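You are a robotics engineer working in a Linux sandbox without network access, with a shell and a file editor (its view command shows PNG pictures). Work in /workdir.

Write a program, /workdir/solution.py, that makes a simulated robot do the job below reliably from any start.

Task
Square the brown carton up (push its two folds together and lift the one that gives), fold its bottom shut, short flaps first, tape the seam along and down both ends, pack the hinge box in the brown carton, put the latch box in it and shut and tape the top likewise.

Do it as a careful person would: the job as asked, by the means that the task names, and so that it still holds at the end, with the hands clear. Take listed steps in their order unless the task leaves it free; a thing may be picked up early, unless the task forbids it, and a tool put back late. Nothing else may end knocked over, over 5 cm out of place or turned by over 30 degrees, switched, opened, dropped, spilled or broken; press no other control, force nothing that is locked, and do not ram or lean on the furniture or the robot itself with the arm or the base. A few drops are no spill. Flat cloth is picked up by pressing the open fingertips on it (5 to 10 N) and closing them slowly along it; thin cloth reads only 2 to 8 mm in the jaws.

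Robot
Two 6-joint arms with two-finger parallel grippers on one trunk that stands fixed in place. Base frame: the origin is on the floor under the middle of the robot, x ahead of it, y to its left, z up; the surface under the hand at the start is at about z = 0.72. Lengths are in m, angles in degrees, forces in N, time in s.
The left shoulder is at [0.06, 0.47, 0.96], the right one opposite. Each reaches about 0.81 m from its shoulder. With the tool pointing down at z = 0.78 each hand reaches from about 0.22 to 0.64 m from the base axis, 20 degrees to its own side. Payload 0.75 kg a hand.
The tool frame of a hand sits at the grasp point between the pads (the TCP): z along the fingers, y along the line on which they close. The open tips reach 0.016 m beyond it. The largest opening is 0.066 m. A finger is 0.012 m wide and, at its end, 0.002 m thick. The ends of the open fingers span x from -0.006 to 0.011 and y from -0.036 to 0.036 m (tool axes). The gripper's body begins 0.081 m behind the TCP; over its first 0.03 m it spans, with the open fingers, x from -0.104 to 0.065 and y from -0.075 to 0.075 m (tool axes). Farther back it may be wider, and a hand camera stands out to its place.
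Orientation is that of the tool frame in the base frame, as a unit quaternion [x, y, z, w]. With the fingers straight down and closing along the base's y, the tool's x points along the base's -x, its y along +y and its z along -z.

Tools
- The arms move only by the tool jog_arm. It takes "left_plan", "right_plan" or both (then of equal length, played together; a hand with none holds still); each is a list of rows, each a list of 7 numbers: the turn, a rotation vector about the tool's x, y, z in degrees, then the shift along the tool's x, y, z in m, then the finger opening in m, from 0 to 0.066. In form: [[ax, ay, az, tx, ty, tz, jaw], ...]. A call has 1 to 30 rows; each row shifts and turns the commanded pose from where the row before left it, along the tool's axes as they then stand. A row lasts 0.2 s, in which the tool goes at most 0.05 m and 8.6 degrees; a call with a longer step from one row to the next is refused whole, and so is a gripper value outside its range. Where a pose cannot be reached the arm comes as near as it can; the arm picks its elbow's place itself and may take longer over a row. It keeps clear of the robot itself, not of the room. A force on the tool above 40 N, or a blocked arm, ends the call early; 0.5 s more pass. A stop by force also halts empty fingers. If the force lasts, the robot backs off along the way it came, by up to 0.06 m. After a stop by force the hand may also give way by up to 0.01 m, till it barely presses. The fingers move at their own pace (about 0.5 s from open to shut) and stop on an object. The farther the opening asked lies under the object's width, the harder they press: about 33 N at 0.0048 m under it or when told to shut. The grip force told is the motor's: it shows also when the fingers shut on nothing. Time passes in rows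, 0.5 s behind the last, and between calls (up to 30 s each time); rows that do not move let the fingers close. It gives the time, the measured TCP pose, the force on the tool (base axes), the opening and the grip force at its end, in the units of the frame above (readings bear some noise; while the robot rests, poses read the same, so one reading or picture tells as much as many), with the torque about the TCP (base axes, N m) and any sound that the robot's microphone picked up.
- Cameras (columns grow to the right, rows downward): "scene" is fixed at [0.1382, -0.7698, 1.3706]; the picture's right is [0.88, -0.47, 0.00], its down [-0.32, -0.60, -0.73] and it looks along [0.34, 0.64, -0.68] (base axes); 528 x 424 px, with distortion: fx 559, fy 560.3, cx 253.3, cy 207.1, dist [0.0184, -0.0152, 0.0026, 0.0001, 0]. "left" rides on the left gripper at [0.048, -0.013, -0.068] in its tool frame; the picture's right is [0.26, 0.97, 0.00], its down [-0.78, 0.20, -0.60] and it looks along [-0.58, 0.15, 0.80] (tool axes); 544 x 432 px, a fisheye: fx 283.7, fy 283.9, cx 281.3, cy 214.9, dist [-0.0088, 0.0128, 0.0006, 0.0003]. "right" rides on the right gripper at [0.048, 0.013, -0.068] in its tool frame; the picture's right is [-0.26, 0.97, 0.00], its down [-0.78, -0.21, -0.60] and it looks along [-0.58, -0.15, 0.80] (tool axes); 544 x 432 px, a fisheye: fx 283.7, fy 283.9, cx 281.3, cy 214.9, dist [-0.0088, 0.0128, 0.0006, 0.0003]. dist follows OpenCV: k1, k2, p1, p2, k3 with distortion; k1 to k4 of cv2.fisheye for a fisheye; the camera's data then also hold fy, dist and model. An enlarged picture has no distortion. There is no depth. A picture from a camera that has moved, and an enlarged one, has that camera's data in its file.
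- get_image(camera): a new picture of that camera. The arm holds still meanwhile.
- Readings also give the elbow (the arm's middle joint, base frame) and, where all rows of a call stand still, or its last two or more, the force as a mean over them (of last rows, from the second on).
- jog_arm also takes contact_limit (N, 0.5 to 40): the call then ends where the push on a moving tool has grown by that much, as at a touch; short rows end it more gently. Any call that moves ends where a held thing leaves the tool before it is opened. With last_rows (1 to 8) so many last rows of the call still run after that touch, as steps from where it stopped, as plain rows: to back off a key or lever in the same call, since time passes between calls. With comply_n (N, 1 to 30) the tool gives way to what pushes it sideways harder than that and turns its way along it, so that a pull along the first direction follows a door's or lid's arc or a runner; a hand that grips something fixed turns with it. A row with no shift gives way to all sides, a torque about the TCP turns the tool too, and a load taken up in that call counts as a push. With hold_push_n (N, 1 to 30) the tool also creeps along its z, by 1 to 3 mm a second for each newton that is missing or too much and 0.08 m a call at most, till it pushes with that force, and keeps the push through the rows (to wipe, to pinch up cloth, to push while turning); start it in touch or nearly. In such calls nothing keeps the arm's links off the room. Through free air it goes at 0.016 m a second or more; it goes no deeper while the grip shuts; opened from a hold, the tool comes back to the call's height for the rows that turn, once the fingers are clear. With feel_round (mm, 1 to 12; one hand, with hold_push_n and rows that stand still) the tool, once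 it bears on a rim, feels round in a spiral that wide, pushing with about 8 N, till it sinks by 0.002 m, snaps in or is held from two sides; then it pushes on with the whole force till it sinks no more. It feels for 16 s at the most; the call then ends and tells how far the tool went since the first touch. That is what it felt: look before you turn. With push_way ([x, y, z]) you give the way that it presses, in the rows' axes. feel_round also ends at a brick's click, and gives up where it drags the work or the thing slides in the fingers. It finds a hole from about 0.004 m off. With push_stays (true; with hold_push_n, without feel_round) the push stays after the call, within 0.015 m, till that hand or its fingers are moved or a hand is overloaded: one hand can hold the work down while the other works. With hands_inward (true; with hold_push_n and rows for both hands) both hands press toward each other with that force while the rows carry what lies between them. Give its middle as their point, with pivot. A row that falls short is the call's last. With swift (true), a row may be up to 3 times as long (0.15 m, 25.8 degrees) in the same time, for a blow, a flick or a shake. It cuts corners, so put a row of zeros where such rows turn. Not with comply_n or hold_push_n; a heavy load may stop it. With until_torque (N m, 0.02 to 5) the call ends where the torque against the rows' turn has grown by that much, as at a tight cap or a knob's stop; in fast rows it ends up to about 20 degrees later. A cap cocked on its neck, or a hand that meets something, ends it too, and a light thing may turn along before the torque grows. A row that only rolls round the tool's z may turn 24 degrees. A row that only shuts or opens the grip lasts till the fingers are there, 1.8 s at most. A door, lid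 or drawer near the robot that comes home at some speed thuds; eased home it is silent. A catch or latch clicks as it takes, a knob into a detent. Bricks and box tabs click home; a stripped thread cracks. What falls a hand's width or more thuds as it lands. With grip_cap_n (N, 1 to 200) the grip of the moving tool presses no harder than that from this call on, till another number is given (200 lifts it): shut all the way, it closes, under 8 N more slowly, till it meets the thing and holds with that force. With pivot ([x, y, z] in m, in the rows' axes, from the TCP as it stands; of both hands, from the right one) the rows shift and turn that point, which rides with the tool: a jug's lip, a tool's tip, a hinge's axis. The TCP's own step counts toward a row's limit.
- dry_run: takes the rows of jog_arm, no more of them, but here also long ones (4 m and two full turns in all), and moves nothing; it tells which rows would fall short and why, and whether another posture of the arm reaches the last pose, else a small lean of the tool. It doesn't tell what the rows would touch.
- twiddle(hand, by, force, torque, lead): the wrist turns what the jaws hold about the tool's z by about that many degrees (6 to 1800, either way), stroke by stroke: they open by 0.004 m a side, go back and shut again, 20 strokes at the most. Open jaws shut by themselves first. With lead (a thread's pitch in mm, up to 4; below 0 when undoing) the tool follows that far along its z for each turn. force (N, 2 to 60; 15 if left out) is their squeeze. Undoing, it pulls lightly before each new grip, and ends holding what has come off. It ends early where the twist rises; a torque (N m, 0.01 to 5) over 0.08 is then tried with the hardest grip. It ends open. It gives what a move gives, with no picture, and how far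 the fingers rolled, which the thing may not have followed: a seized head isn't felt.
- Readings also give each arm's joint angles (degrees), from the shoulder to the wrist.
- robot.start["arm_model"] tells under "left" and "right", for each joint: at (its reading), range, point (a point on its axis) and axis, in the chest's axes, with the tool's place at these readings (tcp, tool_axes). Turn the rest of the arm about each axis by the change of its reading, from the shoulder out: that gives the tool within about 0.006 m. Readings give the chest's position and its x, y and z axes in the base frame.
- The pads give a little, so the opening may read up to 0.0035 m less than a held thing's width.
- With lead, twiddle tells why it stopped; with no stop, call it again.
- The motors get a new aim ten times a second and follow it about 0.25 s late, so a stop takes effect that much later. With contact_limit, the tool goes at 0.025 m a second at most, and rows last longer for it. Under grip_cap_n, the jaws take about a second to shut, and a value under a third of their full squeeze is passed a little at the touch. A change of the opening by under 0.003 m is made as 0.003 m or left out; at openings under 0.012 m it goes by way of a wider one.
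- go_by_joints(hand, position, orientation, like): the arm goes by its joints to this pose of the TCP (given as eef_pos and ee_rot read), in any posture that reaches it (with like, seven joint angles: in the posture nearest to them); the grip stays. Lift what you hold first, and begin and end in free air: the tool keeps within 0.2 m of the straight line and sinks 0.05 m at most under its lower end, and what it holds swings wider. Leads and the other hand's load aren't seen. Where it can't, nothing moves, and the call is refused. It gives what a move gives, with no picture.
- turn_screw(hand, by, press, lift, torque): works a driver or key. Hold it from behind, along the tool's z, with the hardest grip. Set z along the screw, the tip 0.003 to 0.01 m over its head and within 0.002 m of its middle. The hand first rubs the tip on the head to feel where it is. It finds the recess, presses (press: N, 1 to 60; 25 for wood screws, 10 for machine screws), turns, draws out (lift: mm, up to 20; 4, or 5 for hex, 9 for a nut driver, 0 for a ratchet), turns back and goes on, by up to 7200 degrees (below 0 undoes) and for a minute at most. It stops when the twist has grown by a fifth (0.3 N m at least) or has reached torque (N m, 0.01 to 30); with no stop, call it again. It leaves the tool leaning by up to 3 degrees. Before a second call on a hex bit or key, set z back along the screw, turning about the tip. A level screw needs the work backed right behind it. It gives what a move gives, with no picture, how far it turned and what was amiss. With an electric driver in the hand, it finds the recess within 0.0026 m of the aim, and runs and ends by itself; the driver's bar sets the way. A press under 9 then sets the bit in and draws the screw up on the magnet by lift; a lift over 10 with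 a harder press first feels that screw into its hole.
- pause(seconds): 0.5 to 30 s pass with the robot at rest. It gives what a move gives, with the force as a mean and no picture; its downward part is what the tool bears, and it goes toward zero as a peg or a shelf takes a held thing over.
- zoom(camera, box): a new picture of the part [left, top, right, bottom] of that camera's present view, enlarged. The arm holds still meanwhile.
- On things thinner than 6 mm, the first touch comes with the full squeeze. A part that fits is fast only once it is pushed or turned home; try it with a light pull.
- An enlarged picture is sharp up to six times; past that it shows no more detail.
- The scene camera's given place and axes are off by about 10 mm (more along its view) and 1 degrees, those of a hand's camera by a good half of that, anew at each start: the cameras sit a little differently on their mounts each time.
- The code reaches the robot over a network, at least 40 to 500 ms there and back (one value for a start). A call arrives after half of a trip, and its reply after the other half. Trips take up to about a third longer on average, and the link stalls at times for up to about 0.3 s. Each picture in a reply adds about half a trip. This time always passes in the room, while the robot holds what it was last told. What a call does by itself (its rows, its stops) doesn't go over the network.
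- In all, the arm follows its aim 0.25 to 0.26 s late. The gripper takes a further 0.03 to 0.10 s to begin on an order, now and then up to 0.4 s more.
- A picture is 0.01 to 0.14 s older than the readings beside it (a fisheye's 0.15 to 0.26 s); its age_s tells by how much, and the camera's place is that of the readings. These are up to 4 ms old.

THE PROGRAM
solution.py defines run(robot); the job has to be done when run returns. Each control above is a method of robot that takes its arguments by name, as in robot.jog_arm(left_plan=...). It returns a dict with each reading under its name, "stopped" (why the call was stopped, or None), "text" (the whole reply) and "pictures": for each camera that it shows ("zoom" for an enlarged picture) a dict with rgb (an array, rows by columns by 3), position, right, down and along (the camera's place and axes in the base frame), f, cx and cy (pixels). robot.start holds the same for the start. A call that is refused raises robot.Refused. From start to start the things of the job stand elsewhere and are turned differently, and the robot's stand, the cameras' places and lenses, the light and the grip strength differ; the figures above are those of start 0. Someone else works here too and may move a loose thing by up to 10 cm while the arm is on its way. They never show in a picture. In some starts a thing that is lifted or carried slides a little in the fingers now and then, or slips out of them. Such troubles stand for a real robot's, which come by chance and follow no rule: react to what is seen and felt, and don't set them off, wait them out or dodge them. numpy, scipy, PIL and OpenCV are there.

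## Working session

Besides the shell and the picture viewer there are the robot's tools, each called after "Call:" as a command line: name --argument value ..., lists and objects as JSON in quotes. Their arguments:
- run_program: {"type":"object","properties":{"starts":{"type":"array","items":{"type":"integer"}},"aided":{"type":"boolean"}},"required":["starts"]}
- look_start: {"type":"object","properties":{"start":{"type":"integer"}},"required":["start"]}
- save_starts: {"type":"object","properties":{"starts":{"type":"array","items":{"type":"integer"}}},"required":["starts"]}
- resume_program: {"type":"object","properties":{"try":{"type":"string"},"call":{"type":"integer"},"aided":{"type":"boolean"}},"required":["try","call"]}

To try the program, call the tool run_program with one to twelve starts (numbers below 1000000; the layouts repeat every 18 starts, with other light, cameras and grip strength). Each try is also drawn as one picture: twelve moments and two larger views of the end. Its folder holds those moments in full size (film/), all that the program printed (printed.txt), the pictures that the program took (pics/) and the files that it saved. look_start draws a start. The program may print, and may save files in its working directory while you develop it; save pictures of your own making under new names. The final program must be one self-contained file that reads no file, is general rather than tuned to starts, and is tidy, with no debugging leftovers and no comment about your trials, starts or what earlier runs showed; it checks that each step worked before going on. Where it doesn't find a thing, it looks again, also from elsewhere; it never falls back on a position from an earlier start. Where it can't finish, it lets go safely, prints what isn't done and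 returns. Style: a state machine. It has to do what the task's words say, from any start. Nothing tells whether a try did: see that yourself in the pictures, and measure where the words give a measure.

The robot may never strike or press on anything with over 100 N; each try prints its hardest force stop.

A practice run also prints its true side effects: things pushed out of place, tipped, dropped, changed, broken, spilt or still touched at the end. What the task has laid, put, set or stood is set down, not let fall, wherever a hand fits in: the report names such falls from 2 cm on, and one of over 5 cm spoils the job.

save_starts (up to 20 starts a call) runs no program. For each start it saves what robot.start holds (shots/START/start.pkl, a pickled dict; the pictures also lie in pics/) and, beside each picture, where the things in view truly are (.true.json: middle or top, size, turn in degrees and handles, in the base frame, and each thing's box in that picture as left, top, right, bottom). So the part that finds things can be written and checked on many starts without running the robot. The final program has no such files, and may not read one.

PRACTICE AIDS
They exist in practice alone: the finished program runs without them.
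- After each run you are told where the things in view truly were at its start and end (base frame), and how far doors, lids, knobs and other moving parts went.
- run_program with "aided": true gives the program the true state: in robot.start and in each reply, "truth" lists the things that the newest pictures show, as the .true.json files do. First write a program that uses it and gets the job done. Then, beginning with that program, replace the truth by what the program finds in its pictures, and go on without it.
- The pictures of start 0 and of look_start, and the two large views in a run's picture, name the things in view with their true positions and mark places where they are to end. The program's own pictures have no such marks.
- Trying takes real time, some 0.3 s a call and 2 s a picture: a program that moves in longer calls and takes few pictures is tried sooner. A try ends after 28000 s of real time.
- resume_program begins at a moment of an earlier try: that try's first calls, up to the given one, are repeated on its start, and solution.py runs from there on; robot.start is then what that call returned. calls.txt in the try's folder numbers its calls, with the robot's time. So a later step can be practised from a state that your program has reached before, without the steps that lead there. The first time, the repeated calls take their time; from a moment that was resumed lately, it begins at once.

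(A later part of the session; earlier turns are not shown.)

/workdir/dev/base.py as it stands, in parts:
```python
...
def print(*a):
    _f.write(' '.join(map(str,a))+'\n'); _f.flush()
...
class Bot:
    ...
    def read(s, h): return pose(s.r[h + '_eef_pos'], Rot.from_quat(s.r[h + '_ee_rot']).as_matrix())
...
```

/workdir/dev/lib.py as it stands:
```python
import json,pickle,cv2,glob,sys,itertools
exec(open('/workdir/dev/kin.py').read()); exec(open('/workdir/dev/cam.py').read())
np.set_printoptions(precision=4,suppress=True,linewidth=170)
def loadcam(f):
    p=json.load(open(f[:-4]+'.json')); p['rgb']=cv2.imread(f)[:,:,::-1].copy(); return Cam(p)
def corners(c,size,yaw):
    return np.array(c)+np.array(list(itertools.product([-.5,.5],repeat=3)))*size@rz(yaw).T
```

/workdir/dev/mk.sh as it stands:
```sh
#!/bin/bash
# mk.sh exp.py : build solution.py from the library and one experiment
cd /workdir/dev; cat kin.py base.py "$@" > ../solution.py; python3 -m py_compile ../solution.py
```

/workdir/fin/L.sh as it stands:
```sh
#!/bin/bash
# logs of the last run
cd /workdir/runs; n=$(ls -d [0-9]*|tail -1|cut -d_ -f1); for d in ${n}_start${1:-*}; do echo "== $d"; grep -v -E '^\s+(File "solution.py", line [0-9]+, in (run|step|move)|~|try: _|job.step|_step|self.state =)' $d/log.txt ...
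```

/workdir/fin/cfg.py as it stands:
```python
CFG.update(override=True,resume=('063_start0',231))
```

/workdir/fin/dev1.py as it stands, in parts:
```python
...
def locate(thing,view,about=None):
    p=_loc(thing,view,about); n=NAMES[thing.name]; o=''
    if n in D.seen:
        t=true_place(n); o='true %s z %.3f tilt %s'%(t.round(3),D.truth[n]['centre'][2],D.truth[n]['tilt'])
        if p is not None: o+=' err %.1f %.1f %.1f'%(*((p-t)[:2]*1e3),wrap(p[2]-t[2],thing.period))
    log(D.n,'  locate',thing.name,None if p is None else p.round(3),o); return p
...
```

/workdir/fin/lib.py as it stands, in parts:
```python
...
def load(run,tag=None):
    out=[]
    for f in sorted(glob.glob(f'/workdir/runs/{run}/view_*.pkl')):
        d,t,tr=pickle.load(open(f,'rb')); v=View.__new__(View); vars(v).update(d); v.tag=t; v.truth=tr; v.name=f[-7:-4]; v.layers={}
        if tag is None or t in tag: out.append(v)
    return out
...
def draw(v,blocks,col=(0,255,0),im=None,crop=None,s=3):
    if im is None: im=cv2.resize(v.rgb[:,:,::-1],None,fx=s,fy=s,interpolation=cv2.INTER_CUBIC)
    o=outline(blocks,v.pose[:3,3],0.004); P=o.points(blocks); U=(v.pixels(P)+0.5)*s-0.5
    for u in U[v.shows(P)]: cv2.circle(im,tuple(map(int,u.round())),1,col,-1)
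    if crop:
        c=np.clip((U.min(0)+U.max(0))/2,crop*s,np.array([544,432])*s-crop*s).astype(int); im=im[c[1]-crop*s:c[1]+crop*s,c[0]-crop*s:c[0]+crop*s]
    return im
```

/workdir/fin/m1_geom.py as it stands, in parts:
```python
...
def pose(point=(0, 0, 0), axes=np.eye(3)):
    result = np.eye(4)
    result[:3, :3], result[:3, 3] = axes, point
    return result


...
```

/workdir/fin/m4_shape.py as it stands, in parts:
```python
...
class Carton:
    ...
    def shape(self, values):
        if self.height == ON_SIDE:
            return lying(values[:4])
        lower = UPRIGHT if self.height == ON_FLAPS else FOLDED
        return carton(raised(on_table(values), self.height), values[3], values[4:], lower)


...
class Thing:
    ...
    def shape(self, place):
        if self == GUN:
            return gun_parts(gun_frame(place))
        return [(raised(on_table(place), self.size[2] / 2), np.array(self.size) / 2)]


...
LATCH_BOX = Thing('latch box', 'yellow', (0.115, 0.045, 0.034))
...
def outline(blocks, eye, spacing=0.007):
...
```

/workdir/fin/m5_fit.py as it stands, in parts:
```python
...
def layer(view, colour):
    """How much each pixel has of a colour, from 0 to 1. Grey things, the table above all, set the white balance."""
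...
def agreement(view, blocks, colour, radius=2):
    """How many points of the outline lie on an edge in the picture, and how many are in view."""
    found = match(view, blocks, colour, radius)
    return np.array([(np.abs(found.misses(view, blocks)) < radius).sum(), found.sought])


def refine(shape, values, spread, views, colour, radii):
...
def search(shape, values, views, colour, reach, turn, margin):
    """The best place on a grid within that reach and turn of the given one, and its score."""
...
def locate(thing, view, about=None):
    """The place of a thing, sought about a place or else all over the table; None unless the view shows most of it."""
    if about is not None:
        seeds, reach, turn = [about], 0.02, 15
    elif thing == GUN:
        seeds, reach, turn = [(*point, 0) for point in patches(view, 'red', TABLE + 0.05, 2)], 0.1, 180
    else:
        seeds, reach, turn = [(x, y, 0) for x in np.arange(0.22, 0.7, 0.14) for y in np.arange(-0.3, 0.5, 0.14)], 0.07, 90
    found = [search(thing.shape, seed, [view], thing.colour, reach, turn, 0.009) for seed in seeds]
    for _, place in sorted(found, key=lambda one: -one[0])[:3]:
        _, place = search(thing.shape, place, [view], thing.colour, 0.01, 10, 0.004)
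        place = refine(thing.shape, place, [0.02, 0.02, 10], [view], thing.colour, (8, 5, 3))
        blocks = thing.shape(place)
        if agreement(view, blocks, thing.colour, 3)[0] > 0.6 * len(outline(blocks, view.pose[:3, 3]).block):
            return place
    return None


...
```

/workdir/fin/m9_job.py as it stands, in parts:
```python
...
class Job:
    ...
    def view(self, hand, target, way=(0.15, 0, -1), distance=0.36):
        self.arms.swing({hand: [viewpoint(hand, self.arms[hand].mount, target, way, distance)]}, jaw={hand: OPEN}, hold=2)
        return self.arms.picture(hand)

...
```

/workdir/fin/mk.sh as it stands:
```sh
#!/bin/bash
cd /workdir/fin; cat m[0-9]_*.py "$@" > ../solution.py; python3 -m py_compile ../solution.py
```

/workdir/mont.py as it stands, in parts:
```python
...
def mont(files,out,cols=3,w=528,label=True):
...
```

```bash
cd /workdir/fin; cat m7_hands.py m8_skills.py
```

```text
# ---------------------------------------------------------------- how the hands stand to the things
# The carton's seam runs from the right hand (side -1) to the left (side +1). Its mouth lies between the short hinges.

END = LONG + CARD  # the outer face of an end wall
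ROLLER, ROLLER_RADIUS = (0.1415, -0.0505, 0), 0.012
TAPING_GRIP = at([-0.0282, -0.017, -0.0082], ry(-45) @ DOWN @ rz(180))
SLIDING_GRIP = at([-0.0475, -0.017, -0.012], DOWN)
HANDLE, GUN_WEIGHT = 0.022, 4.5
HOVER = 0.12


def leaning(side, lean, roll=0):
    """The axes of a hand that reaches over the carton from its own side."""
    return ry(side * lean) @ rz(90 - 90 * side) @ DOWN @ rz(roll)


def touching(point, normal, axes):
    """The pose in which the edge of the shut fingertips touches a face at that point."""
    return at(point + np.abs(np.asarray(normal) @ axes) @ [0.0085, 0.002, 0] * np.asarray(normal), axes)


def on_flap(hinge, axes, angle, radius, gap, face=1):
    """The pose of a hand on a flap's outer (1) or inner (-1) face, and the way in which it pushes."""
    flap = hinge @ pose(axes=ry(-angle))
    normal = face * flap[:3, 0]
    return touching(apply(flap, [face * (CARD / 2 + gap), 0, radius]), normal, axes), -normal


def long_hinge(side, past_middle):
    return pose([-side * past_middle, -side * (SHORT + CARD / 2), LONG_HINGE - SHORT_HINGE], rz(-90 * side))


def folding_short(side, angle, gap=0.0, radius=0.056):
    lean = np.interp(angle, [0, 90, 120, 143], [40, 32, 24, 17])
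    return on_flap(pose([side * (LONG + CARD / 2), 0, 0], rz(90 - 90 * side)), leaning(side, lean), angle, radius, gap)


def folding_long(side, angle, gap=0.0, radius=None):
    radius = radius or np.interp(angle, [0, 90], [0.062, 0.05])
    return on_flap(long_hinge(side, 0.003), rx(side * np.interp(angle, [-10, 30], [0, 8])) @ leaning(side, 36, 14), angle, radius, gap)


def spreading_long(side, angle):
    return on_flap(long_hinge(side, 0.008), leaning(side, 30, -12), angle, 0.055, 0.0, -1)


def shoving(side, gap=0.0):
    return at([side * (END + gap + 0.002), 0, -0.022], leaning(side, 26, 90 * side))


def turning(side, tilt, axis, ends, gap=0.0):
    """Holding the carton by its end walls, tilted about an axis (y, z) and just touching the table with its lowest edge.

    The right hand's open tips turn it, the left hand's shut ones are its pivot. ends are the heights of its two ends.
    """
    edges = np.array([(0, y, z) for y in (-SHORT - CARD, SHORT + CARD) for z in ends]) @ rx(tilt).T
    point = rx(tilt) @ [side * (END + gap), *axis] - UP * edges[:, 2].min()
    if side > 0:
        return touching(point, [1, 0, 0], leaning(1, 42, 90))
    return touching(point, [-1, 0, 0], rx(tilt + 12) @ ry(14 * cos(tilt + 12)) @ pointing([1, 0, 0], [0, -1, 0]))


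def rolling(x, z, rake):
    """The pose of the gun with its roller there in the plane of the seam, raked forward by that angle."""
    return at([x, 0.004, z], ry(rake) @ pointing([0, 1, 0], [-1, 0, 0]), ROLLER)


def straddling(x, z):
    """Open fingertips that hold both long flaps down."""
    return touching([x, 0, z], UP, leaning(1, 42))


def beside_seam(z):
    """Shut fingertips that hold the carton from the far side, out of the gun's way."""
    return at([0.04, -0.056, z + 0.0056], rx(41) @ ry(18) @ rz(-90) @ DOWN)


def box_grip(box, axes, along=0.0):
    return at([along, 0, box.size[2] - 0.017], axes @ DOWN)


def carrying(box, start, ends, tilts=(0, 14, -14, 28, -28, 36, -36), along=0.0):
    """The left hand's poses for taking a box at a place and for setting it down in the handiest of some frames.

    Where it is hard to reach, the hand comes at it askew, and the box turns in line as the jaws shut.
    """
    choices = []
    for tilt in tilts:
        puts = [end @ box_grip(box, ry(-tilt), along) for end in ends]
        puts = [(put, q) for put, q in ((put, easy_joints('left', put)) for put in puts) if q is not None]
        for yaw, lean, flip in itertools.product((0, 10, -10, 20, -20), (0, 10, -10, 18, -18), (0, 180)):
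            take = on_table(start) @ pose(axes=rz(flip)) @ box_grip(box, rz(yaw) @ rx(lean) @ ry(-tilt), along)
            first = easy_joints('left', take, 0.588)
            if first is not None and easy_joints('left', backed(take, HOVER), 0.588) is not None:
                reach = max(np.linalg.norm(stretch('left', take)) - 0.55, 0)
                cost = abs(yaw) + 2 * abs(lean) + 0.4 * abs(tilt) + 400 * reach + 0.03 * np.abs(first - REST).sum()
                choices += [(cost + 0.03 * np.abs(first - last).sum() + 40 * apart(take, put)[0], take, put) for put, last in puts]
    if not choices:
        raise StepFailed(f'the {box.name} is out of reach')
    return min(choices, key=lambda choice: choice[0])[1:]


# ---------------------------------------------------------------- what the hands do

FLAT_PLACE, FOLD_PLACE, TAPE_PLACE, GUN_PLACE = (0.41, -0.03, 90), (0.345, 0.03, 90), (0.355, -0.13, 132), (0.43, -0.55, 8)
BOX_PLACES = [(0.3, 0.33, 0), (0.3, 0.33, 180)] + [(0.54, 0.3, heading) for heading in range(0, 360, 45)]
BOTH_SHUT = {hand: SHUT for hand in SIDE}
NO_PUSH = {hand: NO_FORCE for hand in SIDE}


def each(make):
    """Something for each hand, made from its side."""
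    return {hand: make(side) for hand, side in SIDE.items()}


def steps(start, end, longest):
    return np.linspace(start, end, 1 + max(1, math.ceil(abs(end - start) / longest)))


def drag_flat(arms, start, end):
    """Draws the flat carton over the table with the open fingertips."""
    frames = [blend(on_table(start), on_table(end), share) for share in np.linspace(0, 1, 9)]
    for along in (-0.02, -0.07, -0.12):
        path = [frame @ at([along, 0, 0.0128], rz(-90) @ DOWN) for frame in frames]
        if all(easy_joints('right', raised(hand, up), 0.58) is not None for hand in path for up in (0, HOVER)):
            break
    else:
        raise StepFailed('the flat carton is out of reach')
    arms.swing({'right': [raised(path[0], HOVER)]}, jaw={'right': OPEN}, hold=2)
    confirm(arms.picture('right'), flat_faces(start), 'card', 'flat carton')
    arms.move({'right': [raised(path[0], 0.012)]}, step=0.02, free=True)
    arms.move({'right': [raised(path[0], 0.004), path[0], path[0]]}, step=0.005, push={'right': -7 * UP})
    arms.move({'right': path[1:]}, step=0.012, turn=4)
    arms.move({'right': [path[-1], raised(path[-1], 0.005)]}, push=NO_PUSH)
    arms.move({'right': [raised(path[-1], HOVER)]})


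def square(arms, place):
    """Pushes the flat carton's two folds together, lifts the one that gives and bends it over till it stays square."""
    frame = on_table(place)
    axes = {'left': pointing([-0.85, 0, -1], [1, 0, -0.85]), 'right': pointing([0.8, 0, -1], [1, 0, 0.8])}

    def tip_at(hand, point):
        return frame @ at(point, axes[hand])

    def tip(hand):
        return apply(inverse(frame) @ arms[hand].pose, TIP)

    def beside(distance, z):
        return {hand: [tip_at(hand, [side * distance, 0, z])] for hand, side in SIDE.items()}

    arms.swing(beside(0.21, 0.16), jaw=BOTH_SHUT)
    arms.move(beside(0.21, 0.015), step=0.02, free=True)
    arms.move(beside(0.21, -0.003), step=0.005, push=each(lambda side: -5 * UP), hold=2)
    height = {'left': tip('left')[2] + 0.0015, 'right': tip('right')[2] + 0.0067}
    arms.move({hand: [tip_at(hand, [side * 0.205, 0, height[hand] + 0.002])] for hand, side in SIDE.items()},
              step=0.004, push=NO_PUSH, free=True)
    aims = {'left': np.array([0.192, 0, height['left']]), 'right': np.array([-0.194, 0, height['right']])}
    while aims['right'][0] - tip('right')[0] < 0.011 or aims['right'][0] < -0.19:
        if aims['right'][0] > -0.14:
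            raise StepFailed('the fingertips missed the folds of the flat carton')
        for hand, inward in (('left', -0.002), ('right', 0.004)):
            aims[hand] += [inward, -0.2 * tip(hand)[1], 0.4 * (height[hand] - tip(hand)[2])]
        arms.move({hand: [tip_at(hand, aim)] for hand, aim in aims.items()}, hold=1)
    crease = np.array([tip('right')[0] + 2 * SHORT, aims['right'][1], height['right'] - 0.0055])

    def arc(radius, *angles):
        return [tip_at('right', crease + radius * np.array([-cos(angle), 0, sin(angle)])) for angle in angles]

    arms.move({'right': [tip_at('right', aims['right'] + 0.006 * UP), *arc(crease[0] - aims['right'][0], 14)]}, step=0.002)
    arms.move({'right': arc(0.145, 22) + arc(0.147, 30, 45, 55, 65, 75, 85),
               'left': [tip_at('left', [0.186, 0, height['left']])]}, step=0.008)
    arms.move({'left': [tip_at('left', [0.21, 0, 0.01]), tip_at('left', [0.21, 0, 0.16])]}, step=0.02)
    arms.move({'right': arc(0.148, 95, 105, 115, 125, 131, 137)}, step=0.008)
    arms.pause(3)
    arms.move({'right': arc(0.152, 120, 105, 90) + arc(0.19, 80)}, step=0.008)
    arms.move({'right': [raised(arms['right'].aim, 0.06)]})


def clamp(arms, hold, way, jaw, force):
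    """Carries the carton between both hands, which press on its end walls.

    hold(side, stage, gap) is a hand's pose at a stage from 0 to 1; way is a list of stages and of lifts.
    """
    def through(*points):
        return each(lambda side: [raised(hold(side, stage, gap), lift) for stage, gap, lift in points])

    def inward(stage):
        return each(lambda side: force * unit(hold(side, stage, 0)[:3, 3] - hold(side, stage, 0.01)[:3, 3]))

    arms.swing(through((0, 0.035, 0.15)), jaw=jaw)
    arms.move(through((0, 0.022, 0)), free=True)
    arms.move(through((0, 0.002, 0)), step=0.008, free=True)
    arms.move(through(*[(0, 0, 0)] * 3), push=inward(0))
    arms.move(through((way[0][0], 0, way[0][1])), step=0.004)
    arms.move(through(*[(stage, 0, lift) for stage, lift in way[1:]]), step=0.013, turn=4.5, push=inward(1))
    arms.move(through((1, 0, 0)), step=0.004)
    arms.move(through((1, 0, 0), (1, 0, 0), (1, 0.025, 0)), step=0.01, push=NO_PUSH)
    arms.move(through((1, 0.035, 0.15)))


def shove(arms, mouth, place):
    end = raised(on_table(place), mouth[2, 3] - TABLE)
    clamp(arms, lambda side, stage, gap: blend(mouth, end, stage) @ shoving(side, gap),
          [(stage, 0.006) for stage in np.linspace(0, 1, 7)], BOTH_SHUT, 13)


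def turn_over(arms, start, end, tilts, axis, ends):
    def hold(side, stage, gap):
        tilt = tilts[0] + (tilts[1] - tilts[0]) * stage
        return blend(on_table(start), on_table(end), stage) @ turning(side, tilt, axis, ends, gap)

    stages = steps(0, 1, 10 / abs(tilts[1] - tilts[0]))
    clamp(arms, hold, [(stage, 0.016 if 0 < stage < 1 else 0.012) for stage in stages], {'left': SHUT, 'right': OPEN}, 12)


def sweep_flaps(arms, mouth, touch, start, end, force, step):
    """Both hands follow a pair of flaps from one angle to another, pushing harder and harder up to that force."""
    arms.move(each(lambda side: [mouth @ touch(side, angle)[0] for angle in steps(start, end, 15)[1:]]), step=step,
              push=each(lambda side: force * mouth[:3, :3] @ touch(side, end)[1]))


def withdraw(arms, mouth, outward, up):
    arms.move(each(lambda side: [shifted(arms[HAND_AT[side]].aim, mouth[:3, :3] @ [side * outward, 0, up])]))


HAND_AT = {side: hand for hand, side in SIDE.items()}


def spread_longs(arms, mouth, angle):
    """Bends the long flaps outward, so that the hands fit in between them."""
    arms.swing(each(lambda side: [raised(mouth @ spreading_long(side, 20)[0], 0.07)]), jaw=BOTH_SHUT)
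    arms.move(each(lambda side: [mouth @ spreading_long(side, 20)[0]]), free=True)
    sweep_flaps(arms, mouth, spreading_long, 20, -angle, 6, 0.01)
    arms.pause(4)
    sweep_flaps(arms, mouth, spreading_long, -angle, -0.3 * angle, 0, 0.02)
    withdraw(arms, mouth, 0.03, 0.08)


def fold_shorts(arms, mouth):
    """Folds the short flaps in and well past level, so that they spring back to level."""
    arms.swing(each(lambda side: [raised(mouth @ folding_short(side, 0, 0.03)[0], 0.08)]), jaw=BOTH_SHUT)
    arms.move(each(lambda side: [mouth @ folding_short(side, 0, 0.02)[0]]), free=True)
    sweep_flaps(arms, mouth, folding_short, 0, 90, 6, 0.01)
    sweep_flaps(arms, mouth, folding_short, 90, 145, 13, 0.008)
    arms.pause(5)
    sweep_flaps(arms, mouth, folding_short, 145, 75, 0, 0.012)
    withdraw(arms, mouth, 0.04, 0.1)


def fold_longs(arms, mouth, angles):
    start = dict(zip((-1, 1), angles))
    outside = each(lambda side: mouth @ folding_long(side, start[side], 0.016, FLAP + 0.006)[0])
    arms.swing(each(lambda side: [shifted(outside[HAND_AT[side]], mouth[:3, :3] @ [side * 0.05, 0, 0.045])]), jaw=BOTH_SHUT)
    arms.move({hand: [target] for hand, target in outside.items()}, step=0.015, free=True)
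    angle = min(angles)
    for end, force in ((25, 5), (60, 8), (91, 11)):
        if end > angle:
            sweep_flaps(arms, mouth, folding_long, angle, end, force, 0.008)
            angle = end
    arms.pause(5)
    sweep_flaps(arms, mouth, folding_long, angle, 35, 0, 0.01)
    withdraw(arms, mouth, 0.06, 0.08)


def shut_on(arms, hand, name, width):
    arms.move(jaw={hand: SHUT}, hold=4)
    check_grip(arms, hand, name, width)


def check_grip(arms, hand, name, width):
    if abs(arms[hand].gap - width) > 0.005:
        raise StepFailed(f'the {name} is not in the jaws')


def take_box(arms, box, place, ends, **how):
    """Takes hold of a box, after a last look from close by. Returns the poses for taking it and for setting it down."""
    take, _ = carrying(box, place, ends, **how)
    arms.swing({'left': [backed(take, HOVER)]}, jaw={'left': OPEN}, hold=2)
    place = locate(box, arms.picture('left'), place)
    if place is None:
        raise StepFailed(f'the {box.name} is not where it was')
    take, put = carrying(box, place, ends, **how)
    arms.swing({'left': [backed(take, HOVER - 0.01)]})
    arms.move({'left': [backed(take, 0.04)]}, step=0.02, free=True)
    arms.settle('left')
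    arms.move({'left': [take]}, step=0.012)
    shut_on(arms, 'left', box.name, box.size[1])
    return take, put


def park_box(arms, box, place, spots):
    take, put = take_box(arms, box, place, [on_table(spot) for spot in spots])
    arms.move({'left': [raised(take, 0.044)]}, step=0.015)
    arms.swing({'left': [raised(blend(take, put, share), 0.044) for share in (0.33, 0.67, 1)]}, step=0.025)
    check_grip(arms, 'left', box.name, box.size[1])
    arms.move({'left': [raised(put, 0.01), put]}, step=0.008)
    arms.move(jaw={'left': OPEN}, hold=3)
    arms.move({'left': [backed(put, HOVER)]})


def pack_box(arms, box, place, bed):
    """Sets a box down on its bed in the carton."""
    take, put = take_box(arms, box, place, [bed], tilts=(14,), along=0.014)
    above = pose([*put[:2, 3], put[2, 3] - bed[2, 3] + 0.9], put[:3, :3])
    arms.move({'left': [raised(take, 0.18)]}, step=0.025)
    arms.swing({'left': [above]}, step=0.025, hold=2)
    check_grip(arms, 'left', box.name, box.size[1])
    arms.picture('left')
    arms.settle('left')
    arms.move({'left': [raised(put, 0.02)]}, step=0.015)
    arms.move({'left': [put]}, step=0.005)
    arms.move(jaw={'left': 0.062}, hold=3)
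    arms.move({'left': [raised(above, 0.03)]}, step=0.02, hold=2)
    arms.picture('left')


def to_handle(place, grip):
    """The way of the right hand to the gun's handle."""
    return [gun_frame(place) @ shifted(grip, by) for by in ([-0.02, 0, 0.16], [-0.02, 0, 0.06], [-0.012, 0, 0.012], 0)]


def take_gun(arms, place, grip):
    way = to_handle(place, grip)
    arms.swing({'right': way[:1]}, jaw={'right': 0.06}, hold=2)
    confirm(arms.picture('right'), GUN.shape(place), GUN.colour, GUN.name)
    arms.move({'right': way[1:2]}, free=True)
    arms.settle('right')
    arms.move({'right': way[2:]}, step=0.015)
    shut_on(arms, 'right', GUN.name, HANDLE)


def leave_gun(arms, place, grip):
    arms.move(jaw={'right': 0.06}, hold=3)
    arms.move({'right': to_handle(place, grip)[-2::-1]}, step=0.025)


def slide_gun(arms, start, end):
    take_gun(arms, start, SLIDING_GRIP)
    first, last = (gun_frame(place) @ SLIDING_GRIP for place in (start, end))
    arms.move({'right': [raised(first, 0.002), raised(last, 0.002), last]}, step=0.008, turn=4)
    leave_gun(arms, end, SLIDING_GRIP)


def lift_gun(arms, place):
    take_gun(arms, place, TAPING_GRIP)
    arms['right'].weight = (GUN_WEIGHT * UP, apply(inverse(TAPING_GRIP), [0.02, 0, 0]))
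    lying_there = gun_frame(place) @ TAPING_GRIP
    arms.move({'right': [raised(lying_there, 0.02)]}, step=0.005)
    arms.move({'right': [raised(lying_there, 0.15)]}, step=0.015, hold=2)
    check_grip(arms, 'right', GUN.name, HANDLE)
    arms.picture('right')


def lay_gun(arms, place):
    lying_there = gun_frame(place) @ TAPING_GRIP
    arms.swing({'right': [raised(lying_there, 0.15)]}, step=0.025)
    arms.move({'right': [raised(lying_there, 0.015)]}, step=0.015)
    arms.move({'right': [lying_there]}, step=0.004)
    arms['right'].weight = (NO_FORCE, TIP)
    arms.move({'right': [lying_there] * 2})
    leave_gun(arms, place, TAPING_GRIP)


def run_tape(arms, mouth):
    """Rolls the gun up the right end, along the seam and down the left end, while the left hand holds the flaps."""
    wall, top = END + ROLLER_RADIUS, 0.017

    def roll(force, *points):
        arms.move({'right': [mouth @ rolling(*point) @ TAPING_GRIP for point in points]}, step=0.006, turn=4,
                  push={'right': mouth[:3, :3] @ force})

    arms.swing({'right': [mouth @ rolling(-wall - 0.06, 0.03, -30) @ TAPING_GRIP]}, step=0.02, hold=2)
    check_grip(arms, 'right', GUN.name, HANDLE)
    arms.picture('left')
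    arms.picture('right')
    arms.swing({'left': [mouth @ straddling(0.06, 0.14), mouth @ straddling(0.02, 0.075)]}, jaw={'left': OPEN})
    arms.move({'left': [mouth @ straddling(0.02, 0.007)]}, step=0.01, push={'left': -11 * UP})
    arms['right'].contact = apply(inverse(TAPING_GRIP), ROLLER)
    roll(NO_FORCE, (-wall - 0.02, -0.035, -38), (-wall - 0.002, -0.035, -38))
    roll((7, 0, 0), (-wall, -0.035, -38))
    roll((7.5, 0, 0), (-wall, -0.008, -38))
    roll(NO_FORCE, (-wall - 0.001, 0.004, -34), (-0.121, 0.016, -28), (-0.112, 0.02, -22), (-0.103, 0.019, -18))
    roll((0, 0, -6), (-0.102, top, -18))
    roll((1, 0, -6), (-0.055, top, -3))
    arms.move({'left': [mouth @ straddling(0.02, 0.015), mouth @ straddling(0.03, 0.05)]}, step=0.008, push={'left': NO_FORCE})
    arms.swing({'left': [mouth @ beside_seam(0.04)]}, jaw={'left': SHUT})
    arms.move({'left': [mouth @ beside_seam(0.007)]}, step=0.008, push={'left': -9 * UP})
    roll((1, 0, -6), (-0.01, top, 8), (0.03, top, 18), (0.07, top, 27), (0.102, top, 34))
    roll(NO_FORCE, (0.113, 0.019, 40), (0.123, 0.014, 46), (wall + 0.003, 0.002, 52), (wall + 0.001, -0.01, 52))
    roll((-7, 0, 0), (wall, -0.011, 52))
    roll((-7.5, 0, 0), (wall, -0.035, 52))
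    roll(NO_FORCE, (wall, -0.035, 52), (wall + 0.015, -0.035, 48))
    roll(NO_FORCE, (wall + 0.035, 0, 30), (wall + 0.035, 0.05, 10), (wall + 0.03, 0.11, 0))
    arms['right'].contact = TIP
    held = arms['left'].aim
    arms.move({'left': [held, held, shifted(held, [0.02, 0.05, 0.08])]}, push={'left': NO_FORCE})
```

```bash
cd /workdir/fin; cat m9_job.py dev0.py dev1.py lib.py t6.py
```

```text
# ---------------------------------------------------------------- the job

class State(Enum):
    """The steps of the job. Each looks first: it goes on if its aim is reached, else it acts and is entered again."""
    CALIBRATE = 'finding the flat carton'
    PARK_BOXES = 'making room'
    FETCH_FLAT = 'drawing the flat carton near'
    READY_GUN = 'laying the tape gun ready'
    RECALIBRATE = 'measuring the flat carton'
    SQUARE = 'squaring the carton up'
    STAND_UP = 'standing the carton up'
    SPREAD = 'opening the long flaps'
    PACK = 'packing the boxes'
    FOLD_SHORTS = 'folding the short flaps'
    FOLD_LONGS = 'folding the long flaps'
    TAPE = 'taping the seam'
    TURN_OVER = 'turning the carton over'
    RETURN_GUN = 'putting the tape gun back'
    DONE = 'done'


LOOKOUTS = {'left': [(0.42, 0.17), (0.3, 0.22), (0.54, 0.27), (0.5, 0.02), (0.32, 0.0)],
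            'right': [(0.43, -0.52), (0.33, -0.55), (0.52, -0.45), (0.42, -0.65)]}


class Job:
    def __init__(self, robot):
        self.arms = Arms(robot)
        self.calibration = Calibration({hand: self.arms[hand].mount for hand in SIDE})
        self.state = State.CALIBRATE
        self.visits = Counter()
        self.places = {}
        self.flat = self.gun_home = self.carton = None
        self.end = 'bottom'
        self.packed = []
        self.strokes = 0

    # ------------------------------------------------------------ looking

    def rest(self, *hands):
        self.arms.swing({hand: [REST] for hand in hands or SIDE})

    def view(self, hand, target, way=(0.15, 0, -1), distance=0.36):
        self.arms.swing({hand: [viewpoint(hand, self.arms[hand].mount, target, way, distance)]}, jaw={hand: OPEN}, hold=2)
        return self.arms.picture(hand)

    def tour(self, poses):
        """Looks at the flat carton from all sides, and so learns the errors of the arms."""
        self.rest()
        views = []
        for hand in SIDE:
            for q in poses[hand]:
                self.arms.swing({hand: [np.array(q, float)]}, jaw={hand: OPEN}, hold=2)
                views.append(self.arms.picture(hand))
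            self.rest(hand)
        self.flat = self.calibration.add(views)
        for hand in SIDE:
            self.arms[hand].set_errors(*self.calibration.errors(hand, self.calibration.values))

    def find(self, *things):
        """Looks for things where they were last, then from elsewhere."""
        hand = 'right' if GUN in things else 'left'
        known = [self.places[thing][:2] for thing in things if thing in self.places]
        missing = list(things)
        for target in known + LOOKOUTS[hand]:
            view = self.view(hand, (*target, TABLE + 0.02))
            for thing in list(missing):
                place = locate(thing, view)
                if place is not None:
                    self.places[thing] = place
                    missing.remove(thing)
            if not missing:
                return
        raise StepFailed(f'the {missing[0].name} is not to be seen')

    def find_flat(self):
        view = self.view('right', (*self.flat[:2], TABLE), (0.3, 0.5, -1), 0.4)
        self.flat = locate_flat(view, self.flat)

    def look(self):
        """Finds out how the carton stands, unless that is known. Returns the frame of its mouth."""
        if not self.carton.seen:
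            target, heading = (*self.carton.place[:2], TABLE + self.carton.height), self.carton.place[2]
            self.arms.swing({hand: [viewpoint(hand, self.arms[hand].mount, target, rz(heading) @ [-0.6 * side, -0.1, -0.8], 0.38)]
                             for hand, side in SIDE.items()}, jaw={hand: OPEN for hand in SIDE}, hold=2)
            self.views = [self.arms.picture(hand) for hand in SIDE]
            self.carton = locate_carton(self.views, self.carton)
        return self.carton.mouth

    def expect(self, **changes):
        self.carton = replace(self.carton, seen=False, **changes)

    def bring_to(self, place, distance, angle):
        """Returns the frame of the carton's mouth, once the carton stands at that place."""
        for _ in range(3):
            mouth = self.look()
            if near(self.carton.place, place, distance, angle):
                return mouth
            self.expect(place=place)
            shove(self.arms, mouth, place)
        raise StepFailed('the carton does not come to its place')

    # ------------------------------------------------------------ the states

    def calibrate(self):
        self.tour(WIDE_TOUR)
        return State.PARK_BOXES

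    def park_boxes(self):
        boxes = (HINGE_BOX, LATCH_BOX)
        self.find(*boxes)
        for box in sorted(boxes, key=lambda box: -self.places[box][1]):
            if not self.parked(box):
                self.park(box)
                return State.PARK_BOXES
        self.rest('left')
        return State.FETCH_FLAT

    def parked(self, box):
        return any(near(self.places[box], spot, 0.02, 25) for spot in BOX_PLACES)

    def park(self, box):
        others = [self.places[other] for other in (HINGE_BOX, LATCH_BOX) if other != box and other not in self.packed]
        spots = [spot for spot in BOX_PLACES if all(math.dist(spot[:2], other[:2]) > 0.125 for other in others)]
        park_box(self.arms, box, self.places.pop(box), spots)

    def fetch_flat(self):
        self.find_flat()
        if near(self.flat, FLAT_PLACE, 0.015, 5):
            return State.READY_GUN
        start, turn = self.flat, wrap(FLAT_PLACE[2] - self.flat[2])
        self.flat = np.array([*FLAT_PLACE[:2], start[2] + np.clip(turn, -50, 50)])
        drag_flat(self.arms, start, self.flat)
        return State.FETCH_FLAT

    def move_gun(self, place, distance, angle):
        """Says whether the gun lies at that place, and slides it there if not."""
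        self.find(GUN)
        start = self.places[GUN]
        if near(start, place, distance, angle):
            return True
        self.places[GUN] = np.array(place, float)
        slide_gun(self.arms, start, place)
        if self.gun_home is None:
            self.gun_home = start
        return False

    def ready_gun(self):
        if not self.move_gun(GUN_PLACE, 0.02, 8):
            return State.READY_GUN
        if self.gun_home is None:
            self.gun_home = self.places[GUN]
        return State.RECALIBRATE

    def recalibrate(self):
        self.tour(CLOSE_TOUR)
        return State.SQUARE if near(self.flat, FLAT_PLACE, 0.025, 8) else State.FETCH_FLAT

    def square(self):
        if self.carton is None:
            self.carton = Carton(apply(on_table(self.flat), [SHORT, 0, 0])[:2].tolist() + [self.flat[2]], ON_SIDE)
            square(self.arms, self.flat)
            return State.SQUARE
        self.look()
        return State.STAND_UP

    def stand_up(self):
        self.look()
        if self.carton.height == ON_FLAPS:
            return State.SPREAD
        start = self.carton.place
        self.expect(place=FOLD_PLACE, height=ON_FLAPS)
        turn_over(self.arms, start, FOLD_PLACE, (-90, 0), (-0.017, 0), (-ON_FLAPS, ON_FLAPS))
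        return State.STAND_UP

    def spread(self):
        mouth = self.bring_to(FOLD_PLACE, 0.025, 10)
        bend, enough = (50, -15) if self.end == 'bottom' else (72, -32)
        if max(self.carton.longs) < enough:
            return State.FOLD_SHORTS if self.end == 'bottom' else State.PACK
        self.expect(longs=(24 - bend, 24 - bend))
        spread_longs(self.arms, mouth, bend)
        return State.SPREAD

    def pack(self):
        for box in (HINGE_BOX, LATCH_BOX):
            if box not in self.packed:
                self.bring_to(FOLD_PLACE, 0.025, 10)
                floor = CARD + sum(other.size[2] for other in self.packed)
                bed = on_table(self.carton.place) @ pose([0, -0.005, floor], rz(-90))
                self.rest('right')
                self.arms.swing({'left': [REST]})
                self.find(box)
                self.expect()
                pack_box(self.arms, box, self.places[box], bed)
                self.packed.append(box)
                return State.PACK
        return State.FOLD_SHORTS

    def fold_shorts(self):
        mouth = self.bring_to(FOLD_PLACE, 0.025, 10)
        if min(self.carton.shorts) > 72:
            return State.FOLD_LONGS
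        self.expect(shorts=(86, 86))
        fold_shorts(self.arms, mouth)
        return State.FOLD_SHORTS

    def fold_longs(self):
        mouth = self.bring_to(FOLD_PLACE, 0.025, 10)
        angles = self.carton.longs
        if min(angles) > 38:
            self.strokes = 0
            return State.TAPE
        self.expect(longs=(53, 53))
        fold_longs(self.arms, mouth, angles)
        return State.FOLD_LONGS

    def tape(self):
        mouth = self.bring_to(TAPE_PLACE, 0.015, 5)
        if self.strokes:
            return State.TURN_OVER if self.end == 'bottom' else State.RETURN_GUN
        self.rest('right')
        if not self.move_gun(GUN_PLACE, 0.03, 12):
            return State.TAPE
        lift_gun(self.arms, self.places[GUN])
        self.expect(longs=(90, 90))
        run_tape(self.arms, mouth)
        self.strokes += 1
        lay_gun(self.arms, GUN_PLACE)
        self.rest('right')
        return State.TAPE

    def turn_over(self):
        self.look()
        if self.carton.height == ON_BOTTOM:
            self.end = 'top'
            return State.SPREAD
        self.bring_to(FOLD_PLACE, 0.025, 10)
        start = self.carton.place
        self.expect(place=FOLD_PLACE, height=ON_BOTTOM, shorts=(0, 0), longs=(0, 0))
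        turn_over(self.arms, start, FOLD_PLACE, (0, -180), (0, -0.0145), (-ON_FLAPS, ON_BOTTOM + CARD / 2))
        return State.TURN_OVER

    def return_gun(self):
        self.rest()
        if not self.move_gun(self.gun_home, 0.015, 8):
            return State.RETURN_GUN
        self.rest()
        return State.DONE

    def step(self):
        self.visits[self.state, self.end] += 1
        if self.visits[self.state, self.end] > 5:
            raise RuntimeError('too many visits')
        self.state = getattr(self, self.state.name.lower())()


def run(robot):
    job = Job(robot)
    while job.state != State.DONE:
        job.step()
import pickle,time
np.set_printoptions(precision=4, suppress=True, linewidth=170)
_f=open('log.txt','a')
def log(*a): _f.write(' '.join(map(str,a))+'\n'); _f.flush()
class D: n=0; truth={}; seen=set(); views=[]; last=None; tag=''
_call=Arms.call
def call(self,control,**kw):
    r=_call(self,control,**kw); D.n+=1; D.last=r; D.seen=set()
    for t in r.get('truth') or []: D.truth[t['name']]=t; D.seen.add(t['name'])
    for l in r['text'].split('\n'):
        if l.startswith(('heard','right hand','left hand')) and 'rip' not in l: log('  h',D.n,l[:140])
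    return r
Arms.call=call
_pic=Arms.picture
def picture(self,hand):
    v=_pic(self,hand); pickle.dump((dict(vars(v)),D.tag,{k:D.truth[k] for k in D.seen}),open('view_%03d.pkl'%D.n,'wb')); return v
Arms.picture=picture
def miss(a,h): return (a[h].pose[:3,3]-a[h].aim[:3,3])*1000
# development wrapper: logging, resume, truth comparison
import os,traceback
CFG=dict(resume=None,override=False,stop=None)
exec(open('/workdir/fin/cfg.py').read())
def true_carton(old):
    t=D.truth; P=[];Q=[]; A2,B2=LONG+CARD/2,SHORT+CARD/2
    def add(n,k,p):
        if n in D.fresh and k in t[n]: P.append(p); Q.append(t[n][k])
    add('brown carton','centre',[0,-B2,0])
    for w,p in (('left',[A2,0]),('right',[-A2,0]),('back',[0,B2]),('front',[0,-B2])):
        add('brown carton %s wall'%w,'centre',p+[0]); h=SHORT_HINGE if w in('left','right') else LONG_HINGE
        add('brown carton %s top flap'%w,'pivot',p+[h]); add('brown carton %s bottom flap'%w,'pivot',p+[-h])
    if len(P)<4: return None
    P=np.array(P,float);Q=apply(D.G,Q); R=Rotation.align_vectors(Q-Q.mean(0),P-P.mean(0))[0].as_matrix(); c=Q.mean(0)-R@P.mean(0)
    flipx=R[:2,0]@[cos(old.place[2]),sin(old.place[2])]<0; x=-R[:,0] if flipx else R[:,0]; head=np.degrees(np.arctan2(x[1],x[0]))
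    e='top' if R[2,2]>0 else 'bottom'; g=lambda w: t.get('brown carton %s %s flap'%(w,e),{}).get('now',np.nan)
    sh=(g('right'),g('left')) if flipx else (g('left'),g('right')); lo=(g('back'),g('front')) if np.cross(UP,x)@R[:,1]>0 else (g('front'),g('back'))
    hs=(ON_SIDE,) if abs(R[2,2])<0.5 else (ON_FLAPS,ON_BOTTOM); h=min(hs,key=lambda h:abs(c[2]-TABLE-h))
    D.R=R; D.c=c; D.ctilt=(round(c[2]-TABLE-h,4),R[2].round(2))
    return Carton((c[0],c[1],head),h,t['brown carton left wall']['now'],sh,lo,True)
def fmt(c): return 'x %.4f y %.4f h %.1f z %.3f sh %.1f S %.0f %.0f L %.0f %.0f'%(*c.place,c.height,c.shear,*c.shorts,*c.longs)
_lc=locate_carton
def locate_carton(views,expected):
    D.fresh=D.seen|D.before; tr=true_carton(expected) if D.truth else None; t0=time.time()
    pickle.dump((vars(expected),tr and vars(tr)),open('look_%03d.pkl'%D.n,'wb'))
    if tr: log(D.n,'  true',fmt(tr),*D.ctilt)
    if CFG['override'] and tr: return tr
    c=_lc(views,expected); log(D.n,'  seen',fmt(c),'%.1fs'%(time.time()-t0)); return c
_pic2=Arms.picture
def picture2(self,hand):
    D.before=D.lastpic; v=_pic2(self,hand); D.lastpic=set(D.seen); return v
Arms.picture=picture2; D.lastpic=set(); D.G=pose()
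NAMES={'hinge box':'hinge box','latch box':'latch box','tape gun':'red tape gun'}
def true_place(name):
    t=D.truth[name]; T=D.G@on_table([*t['centre'][:2],t['yaw']]); return np.array([T[0,3],T[1,3],np.degrees(np.arctan2(T[1,0],T[0,0]))])
_loc=locate
def locate(thing,view,about=None):
    p=_loc(thing,view,about); n=NAMES[thing.name]; o=''
    if n in D.seen:
        t=true_place(n); o='true %s z %.3f tilt %s'%(t.round(3),D.truth[n]['centre'][2],D.truth[n]['tilt'])
        if p is not None: o+=' err %.1f %.1f %.1f'%(*((p-t)[:2]*1e3),wrap(p[2]-t[2],thing.period))
    log(D.n,'  locate',thing.name,None if p is None else p.round(3),o); return p
_conf=confirm
def confirm(view,blocks,colour,name):
    log(D.n,'  confirm',name,agreement(view,blocks,colour,9)); _conf(view,blocks,colour,name)
def flat_true():
    c=D.truth['brown carton']; return np.r_[apply(pose(c['centre'],rz(c['yaw'])),[0.075,0,0])[:2],c['yaw']+180]
_tour=Job.tour
def tour(self,poses):
    _tour(self,poses); o=''
    if D.truth: D.G=on_table(self.flat)@inverse(on_table(flat_true())); o=((self.flat-flat_true())*[1e3,1e3,1]).round(1)
    log(D.n,'  flat',self.flat,o)
Job.tour=tour
_move=Arms.move
def move(self,paths=None,jaw=None,push=None,**kw):
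    import inspect
    try: _move(self,paths,jaw,push,**kw)
    finally:
        fr=[f for f in inspect.stack(0)[1:5] if f.function not in ('swing','settle','move','sweep_flaps','roll','withdraw')][0]
        hs=[h for h in SIDE if h in (paths or {}) or h in (jaw or {}) or h in (push or {})]
        _m.write('%d %s:%d '%(D.n,fr.function,fr.lineno)+' | '.join('%s tip %s miss %s F %s gap %.4f'%(h[0],apply(self[h].pose,TIP).round(4),((apply(self[h].pose,self[h].contact)-apply(self[h].aim,self[h].contact))*1e3).round(1),np.round(D.last.get(h+'_wrist_force',0)),self[h].gap) for h in hs)+'\n'); _m.flush()
Arms.move=move; _m=open('moves.txt','a')
_step=Job.step
def step(self):
    r=self.arms.robot; self.arms.robot=None; P=D.states.setdefault(D.n,pickle.dumps((plain(self),D.G,D.truth))); self.arms.robot=r
    pickle.dump(D.states,open('states.pkl','wb')); D.tag=self.state.name+'/'+self.end
    log('[%d]'%D.n,D.tag,'t=%s'%(D.last or {}).get('clock',''))
    if CFG['stop'] and D.tag.startswith(CFG['stop']): self.state=State.DONE; return
    _step(self)
Job.step=step; D.states={}
def plain(o):
    if isinstance(o,(State,Thing)): return ('@',type(o).__name__,o.name)
    if type(o).__name__ in ('Job','Arms','Arm','Calibration','View','Match','Outline','Carton'):
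        return ('#',type(o).__name__,{k:plain(v) for k,v in vars(o).items() if k!='layers'})
    if isinstance(o,dict): return ('{',type(o).__name__,[(plain(k),plain(v)) for k,v in o.items()])
    if isinstance(o,(list,tuple)): return ('[',type(o).__name__,[plain(v) for v in o])
    return o
def rich(o):
    if not isinstance(o,tuple): return o
    k,n,v=o
    if k=='@': return State[v] if n=='State' else {t.name:t for t in (HINGE_BOX,LATCH_BOX,GUN)}[v]
    if k=='#':
        c=globals()[n]; x=c.__new__(c); vars(x).update({a:rich(b) for a,b in v.items()})
        if n=='View': x.layers={}
        return x
    if k=='{': d={rich(a):rich(b) for a,b in v}; return Counter(d) if n=='Counter' else d
    return (tuple if n=='tuple' else list)(rich(a) for a in v)
_init=Job.__init__
def init(self,robot):
    if not CFG['resume']: return _init(self,robot)
    run_,n=CFG['resume']; S=pickle.load(open(f'/workdir/runs/{run_}/states.pkl','rb')); D.states={k:v for k,v in S.items() if k<=n}
    try: _init(self,type('R',(),{'start':pickle.load(open('/workdir/shots/0/start.pkl','rb'))}))
    except Exception: traceback.print_exc()
    p,D.G,D.truth=pickle.loads(S[n]); vars(self).update(vars(rich(p))); self.arms.robot=robot; D.n=n
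Job.__init__=init
_run=run
def run(robot):
    try: _run(robot)
    except Exception: log(traceback.format_exc()); print(traceback.format_exc()[-300:])
import pickle,sys,glob,json,time
for _m in sorted(glob.glob('/workdir/fin/m[0-9]_*.py')): exec(compile(open(_m).read(),_m,'exec'))
np.set_printoptions(precision=4,suppress=True,linewidth=170)
sys.path.insert(0,'/workdir'); from mont import mont
class Fake:
    class Refused(Exception): pass
    def __init__(s,n): s.start=pickle.load(open(f'/workdir/shots/{n}/start.pkl','rb'))
def startview(n,h):
    a=Arms(Fake(n)); return View(h,a.robot.start['pictures'][h],a[h].reading,a[h].pose,a[h].mount,a[h].gap)
def load(run,tag=None):
    out=[]
    for f in sorted(glob.glob(f'/workdir/runs/{run}/view_*.pkl')):
        d,t,tr=pickle.load(open(f,'rb')); v=View.__new__(View); vars(v).update(d); v.tag=t; v.truth=tr; v.name=f[-7:-4]; v.layers={}
        if tag is None or t in tag: out.append(v)
    return out
def truths(vs):
    t={}
    for v in vs: t.update(v.truth)
    return t

def flat_true(t):
    c=t['brown carton']; return np.r_[apply(pose(c['centre'],rz(c['yaw'])),[0.075,0,0])[:2],c['yaw']+180]
def loadcal(run,tag=None):
    vs=load(run,tag); m,x,G=pickle.load(open(f'/workdir/runs/{run}/cal.pkl','rb')); c=Calibration(m); c.correct(vs,x); return vs,G
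def mine(G,t):
    T=G@on_table([*t['centre'][:2],t['yaw']]); return np.array([T[0,3],T[1,3],np.degrees(np.arctan2(T[1,0],T[0,0]))])
def draw(v,blocks,col=(0,255,0),im=None,crop=None,s=3):
    if im is None: im=cv2.resize(v.rgb[:,:,::-1],None,fx=s,fy=s,interpolation=cv2.INTER_CUBIC)
    o=outline(blocks,v.pose[:3,3],0.004); P=o.points(blocks); U=(v.pixels(P)+0.5)*s-0.5
    for u in U[v.shows(P)]: cv2.circle(im,tuple(map(int,u.round())),1,col,-1)
    if crop:
        c=np.clip((U.min(0)+U.max(0))/2,crop*s,np.array([544,432])*s-crop*s).astype(int); im=im[c[1]-crop*s:c[1]+crop*s,c[0]-crop*s:c[0]+crop*s]
    return im
from lib import *
vs=load('063_start0'); ims=[]
for v in vs:
    if v.name in sys.argv[2:]: im=v.rgb[:,:,::-1].copy(); cv2.putText(im,v.name+' '+v.hand+' '+v.tag,(60,20),0,0.6,(0,255,255),1); ims.append(im)
print([(v.name,v.hand[0],v.tag[:6]) for v in vs]); mont(ims,'/tmp/a.png',int(sys.argv[1]),1600//int(sys.argv[1]))
```

```bash
cd /workdir/fin; export OMP_NUM_THREADS=1 OPENBLAS_NUM_THREADS=1; cat > t7.py <<'E'
from lib import *
vs={v.name:v for v in load('063_start0')}
print([(n,v.hand[0],v.tag[:4]) for n,v in vs.items() if int(n)>300])
v=vs['331']; p0=locate(LATCH_BOX,vs['329']) if '329' in vs else None; print(p0)
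thing=LATCH_BOX
s,p=search(thing.shape,p0,[v],thing.colour,0.02,15,0.009); print(s,p)
s,p=search(thing.shape,p,[v],thing.colour,0.01,10,0.004); print(s,p)
p=refine(thing.shape,p,[0.02,0.02,10],[v],thing.colour,(8,5,3)); print(p,agreement(v,thing.shape(p),thing.colour,3),len(outline(thing.shape(p),v.pose[:3,3]).block))
im=draw(v,thing.shape(p),s=2); draw(v,thing.shape(p0),(0,0,255),im,s=2)
L=cv2.resize((layer(v,'yellow')*255).astype(np.uint8),None,fx=2,fy=2)[...,None].repeat(3,2)
mont([im,L],'/tmp/a.png',2,700)
E
python3 t7.py; ./L.sh 0 | tail -5; tail -12 ../runs/063_start0/log.txt | cut -c1-160
```

```text
[('301', 'l', 'SPRE'), ('302', 'r', 'SPRE'), ('306', 'l', 'PACK'), ('308', 'l', 'PACK'), ('316', 'l', 'PACK'), ('322', 'l', 'PACK'), ('324', 'l', 'PACK'), ('325', 'r', 'PACK'), ('329', 'l', 'PACK'), ('331', 'l', 'PACK')]
[0.5404 0.3012 0.0586]
0.9045058 [0.5504 0.3012 0.0586]
0.8256823 [0.5404 0.3012 0.0586]
[ 0.5406  0.3018 -0.1269] [30 41] 52
    clamp(arms, hold, [(stage, 0.016 if 0 < stage < 1 else 0.012) for stage in stages], {'left': SHUT, 'right': OPEN}, 12)
  File "solution.py", line 1639, in clamp
    raise RuntimeError('end')
RuntimeError: end

    self.state = getattr(self, self.state.name.lower())()
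                 ~~~~~~~~~~~~~~~~~~~~~~~~~~~~~~~~~~~~~~^^
  File "solution.py", line 1440, in pack
    pack_box(self.arms, box, self.places[box], bed)
    ~~~~~~~~^^^^^^^^^^^^^^^^^^^^^^^^^^^^^^^^^^^^^^^
  File "solution.py", line 1150, in pack_box
    take, put = take_box(arms, box, place, [bed], tilts=(14,), along=0.014)
                ~~~~~~~~^^^^^^^^^^^^^^^^^^^^^^^^^^^^^^^^^^^^^^^^^^^^^^^^^^^
  File "solution.py", line 1128, in take_box
    raise StepFailed(f'the {box.name} is not where it was')
<run_path>.StepFailed: the latch box is not where it was
```

View /tmp/a.png

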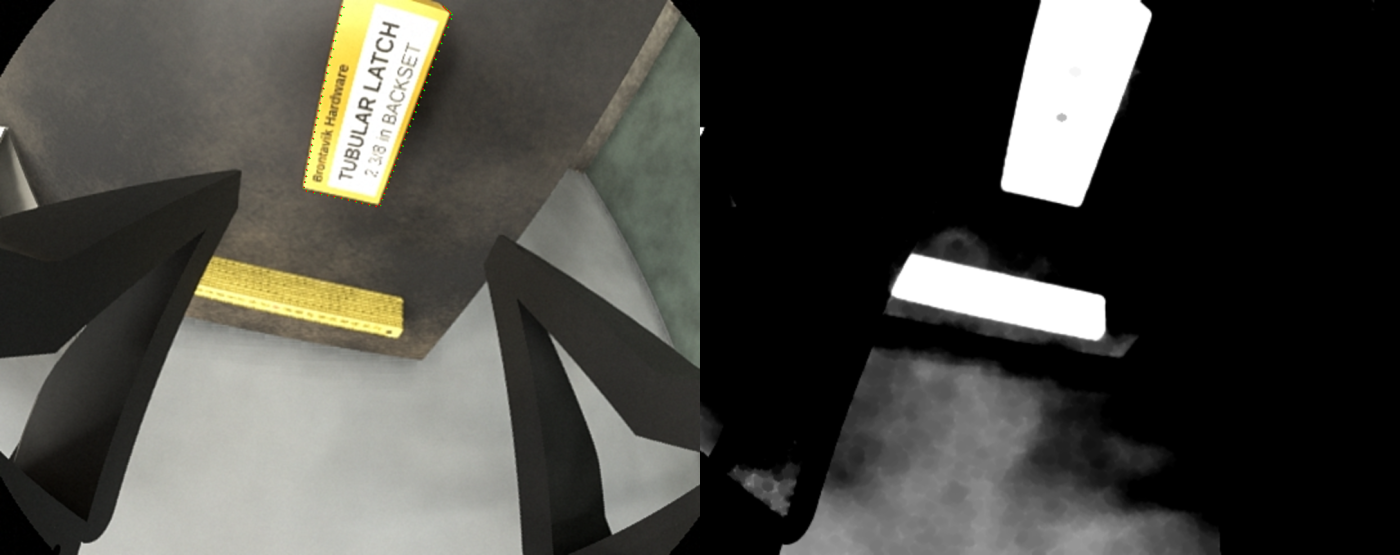

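```bash
cd /workdir/fin; python3 - <<'E'
import re
s=open('m5_fit.py').read()
s=s.replace("""        if agreement(view, blocks, thing.colour, 3)[0] > 0.6 * len(outline(blocks, view.pose[:3, 3]).block):
            return place
""","""        on_edge, in_view = agreement(view, blocks, thing.colour, 3 if about is None else 5)
        if on_edge > 0.65 * in_view and in_view > (0.85 if about is None else 0.5) * len(outline(blocks, view.pose[:3, 3]).block):
            return place
""")
open('m5_fit.py','w').write(s)
E
echo "CFG.update(override=True,resume=('063_start0',322))" > cfg.py; ./mk.sh dev0.py dev1.py
```

```text
(no output)
```

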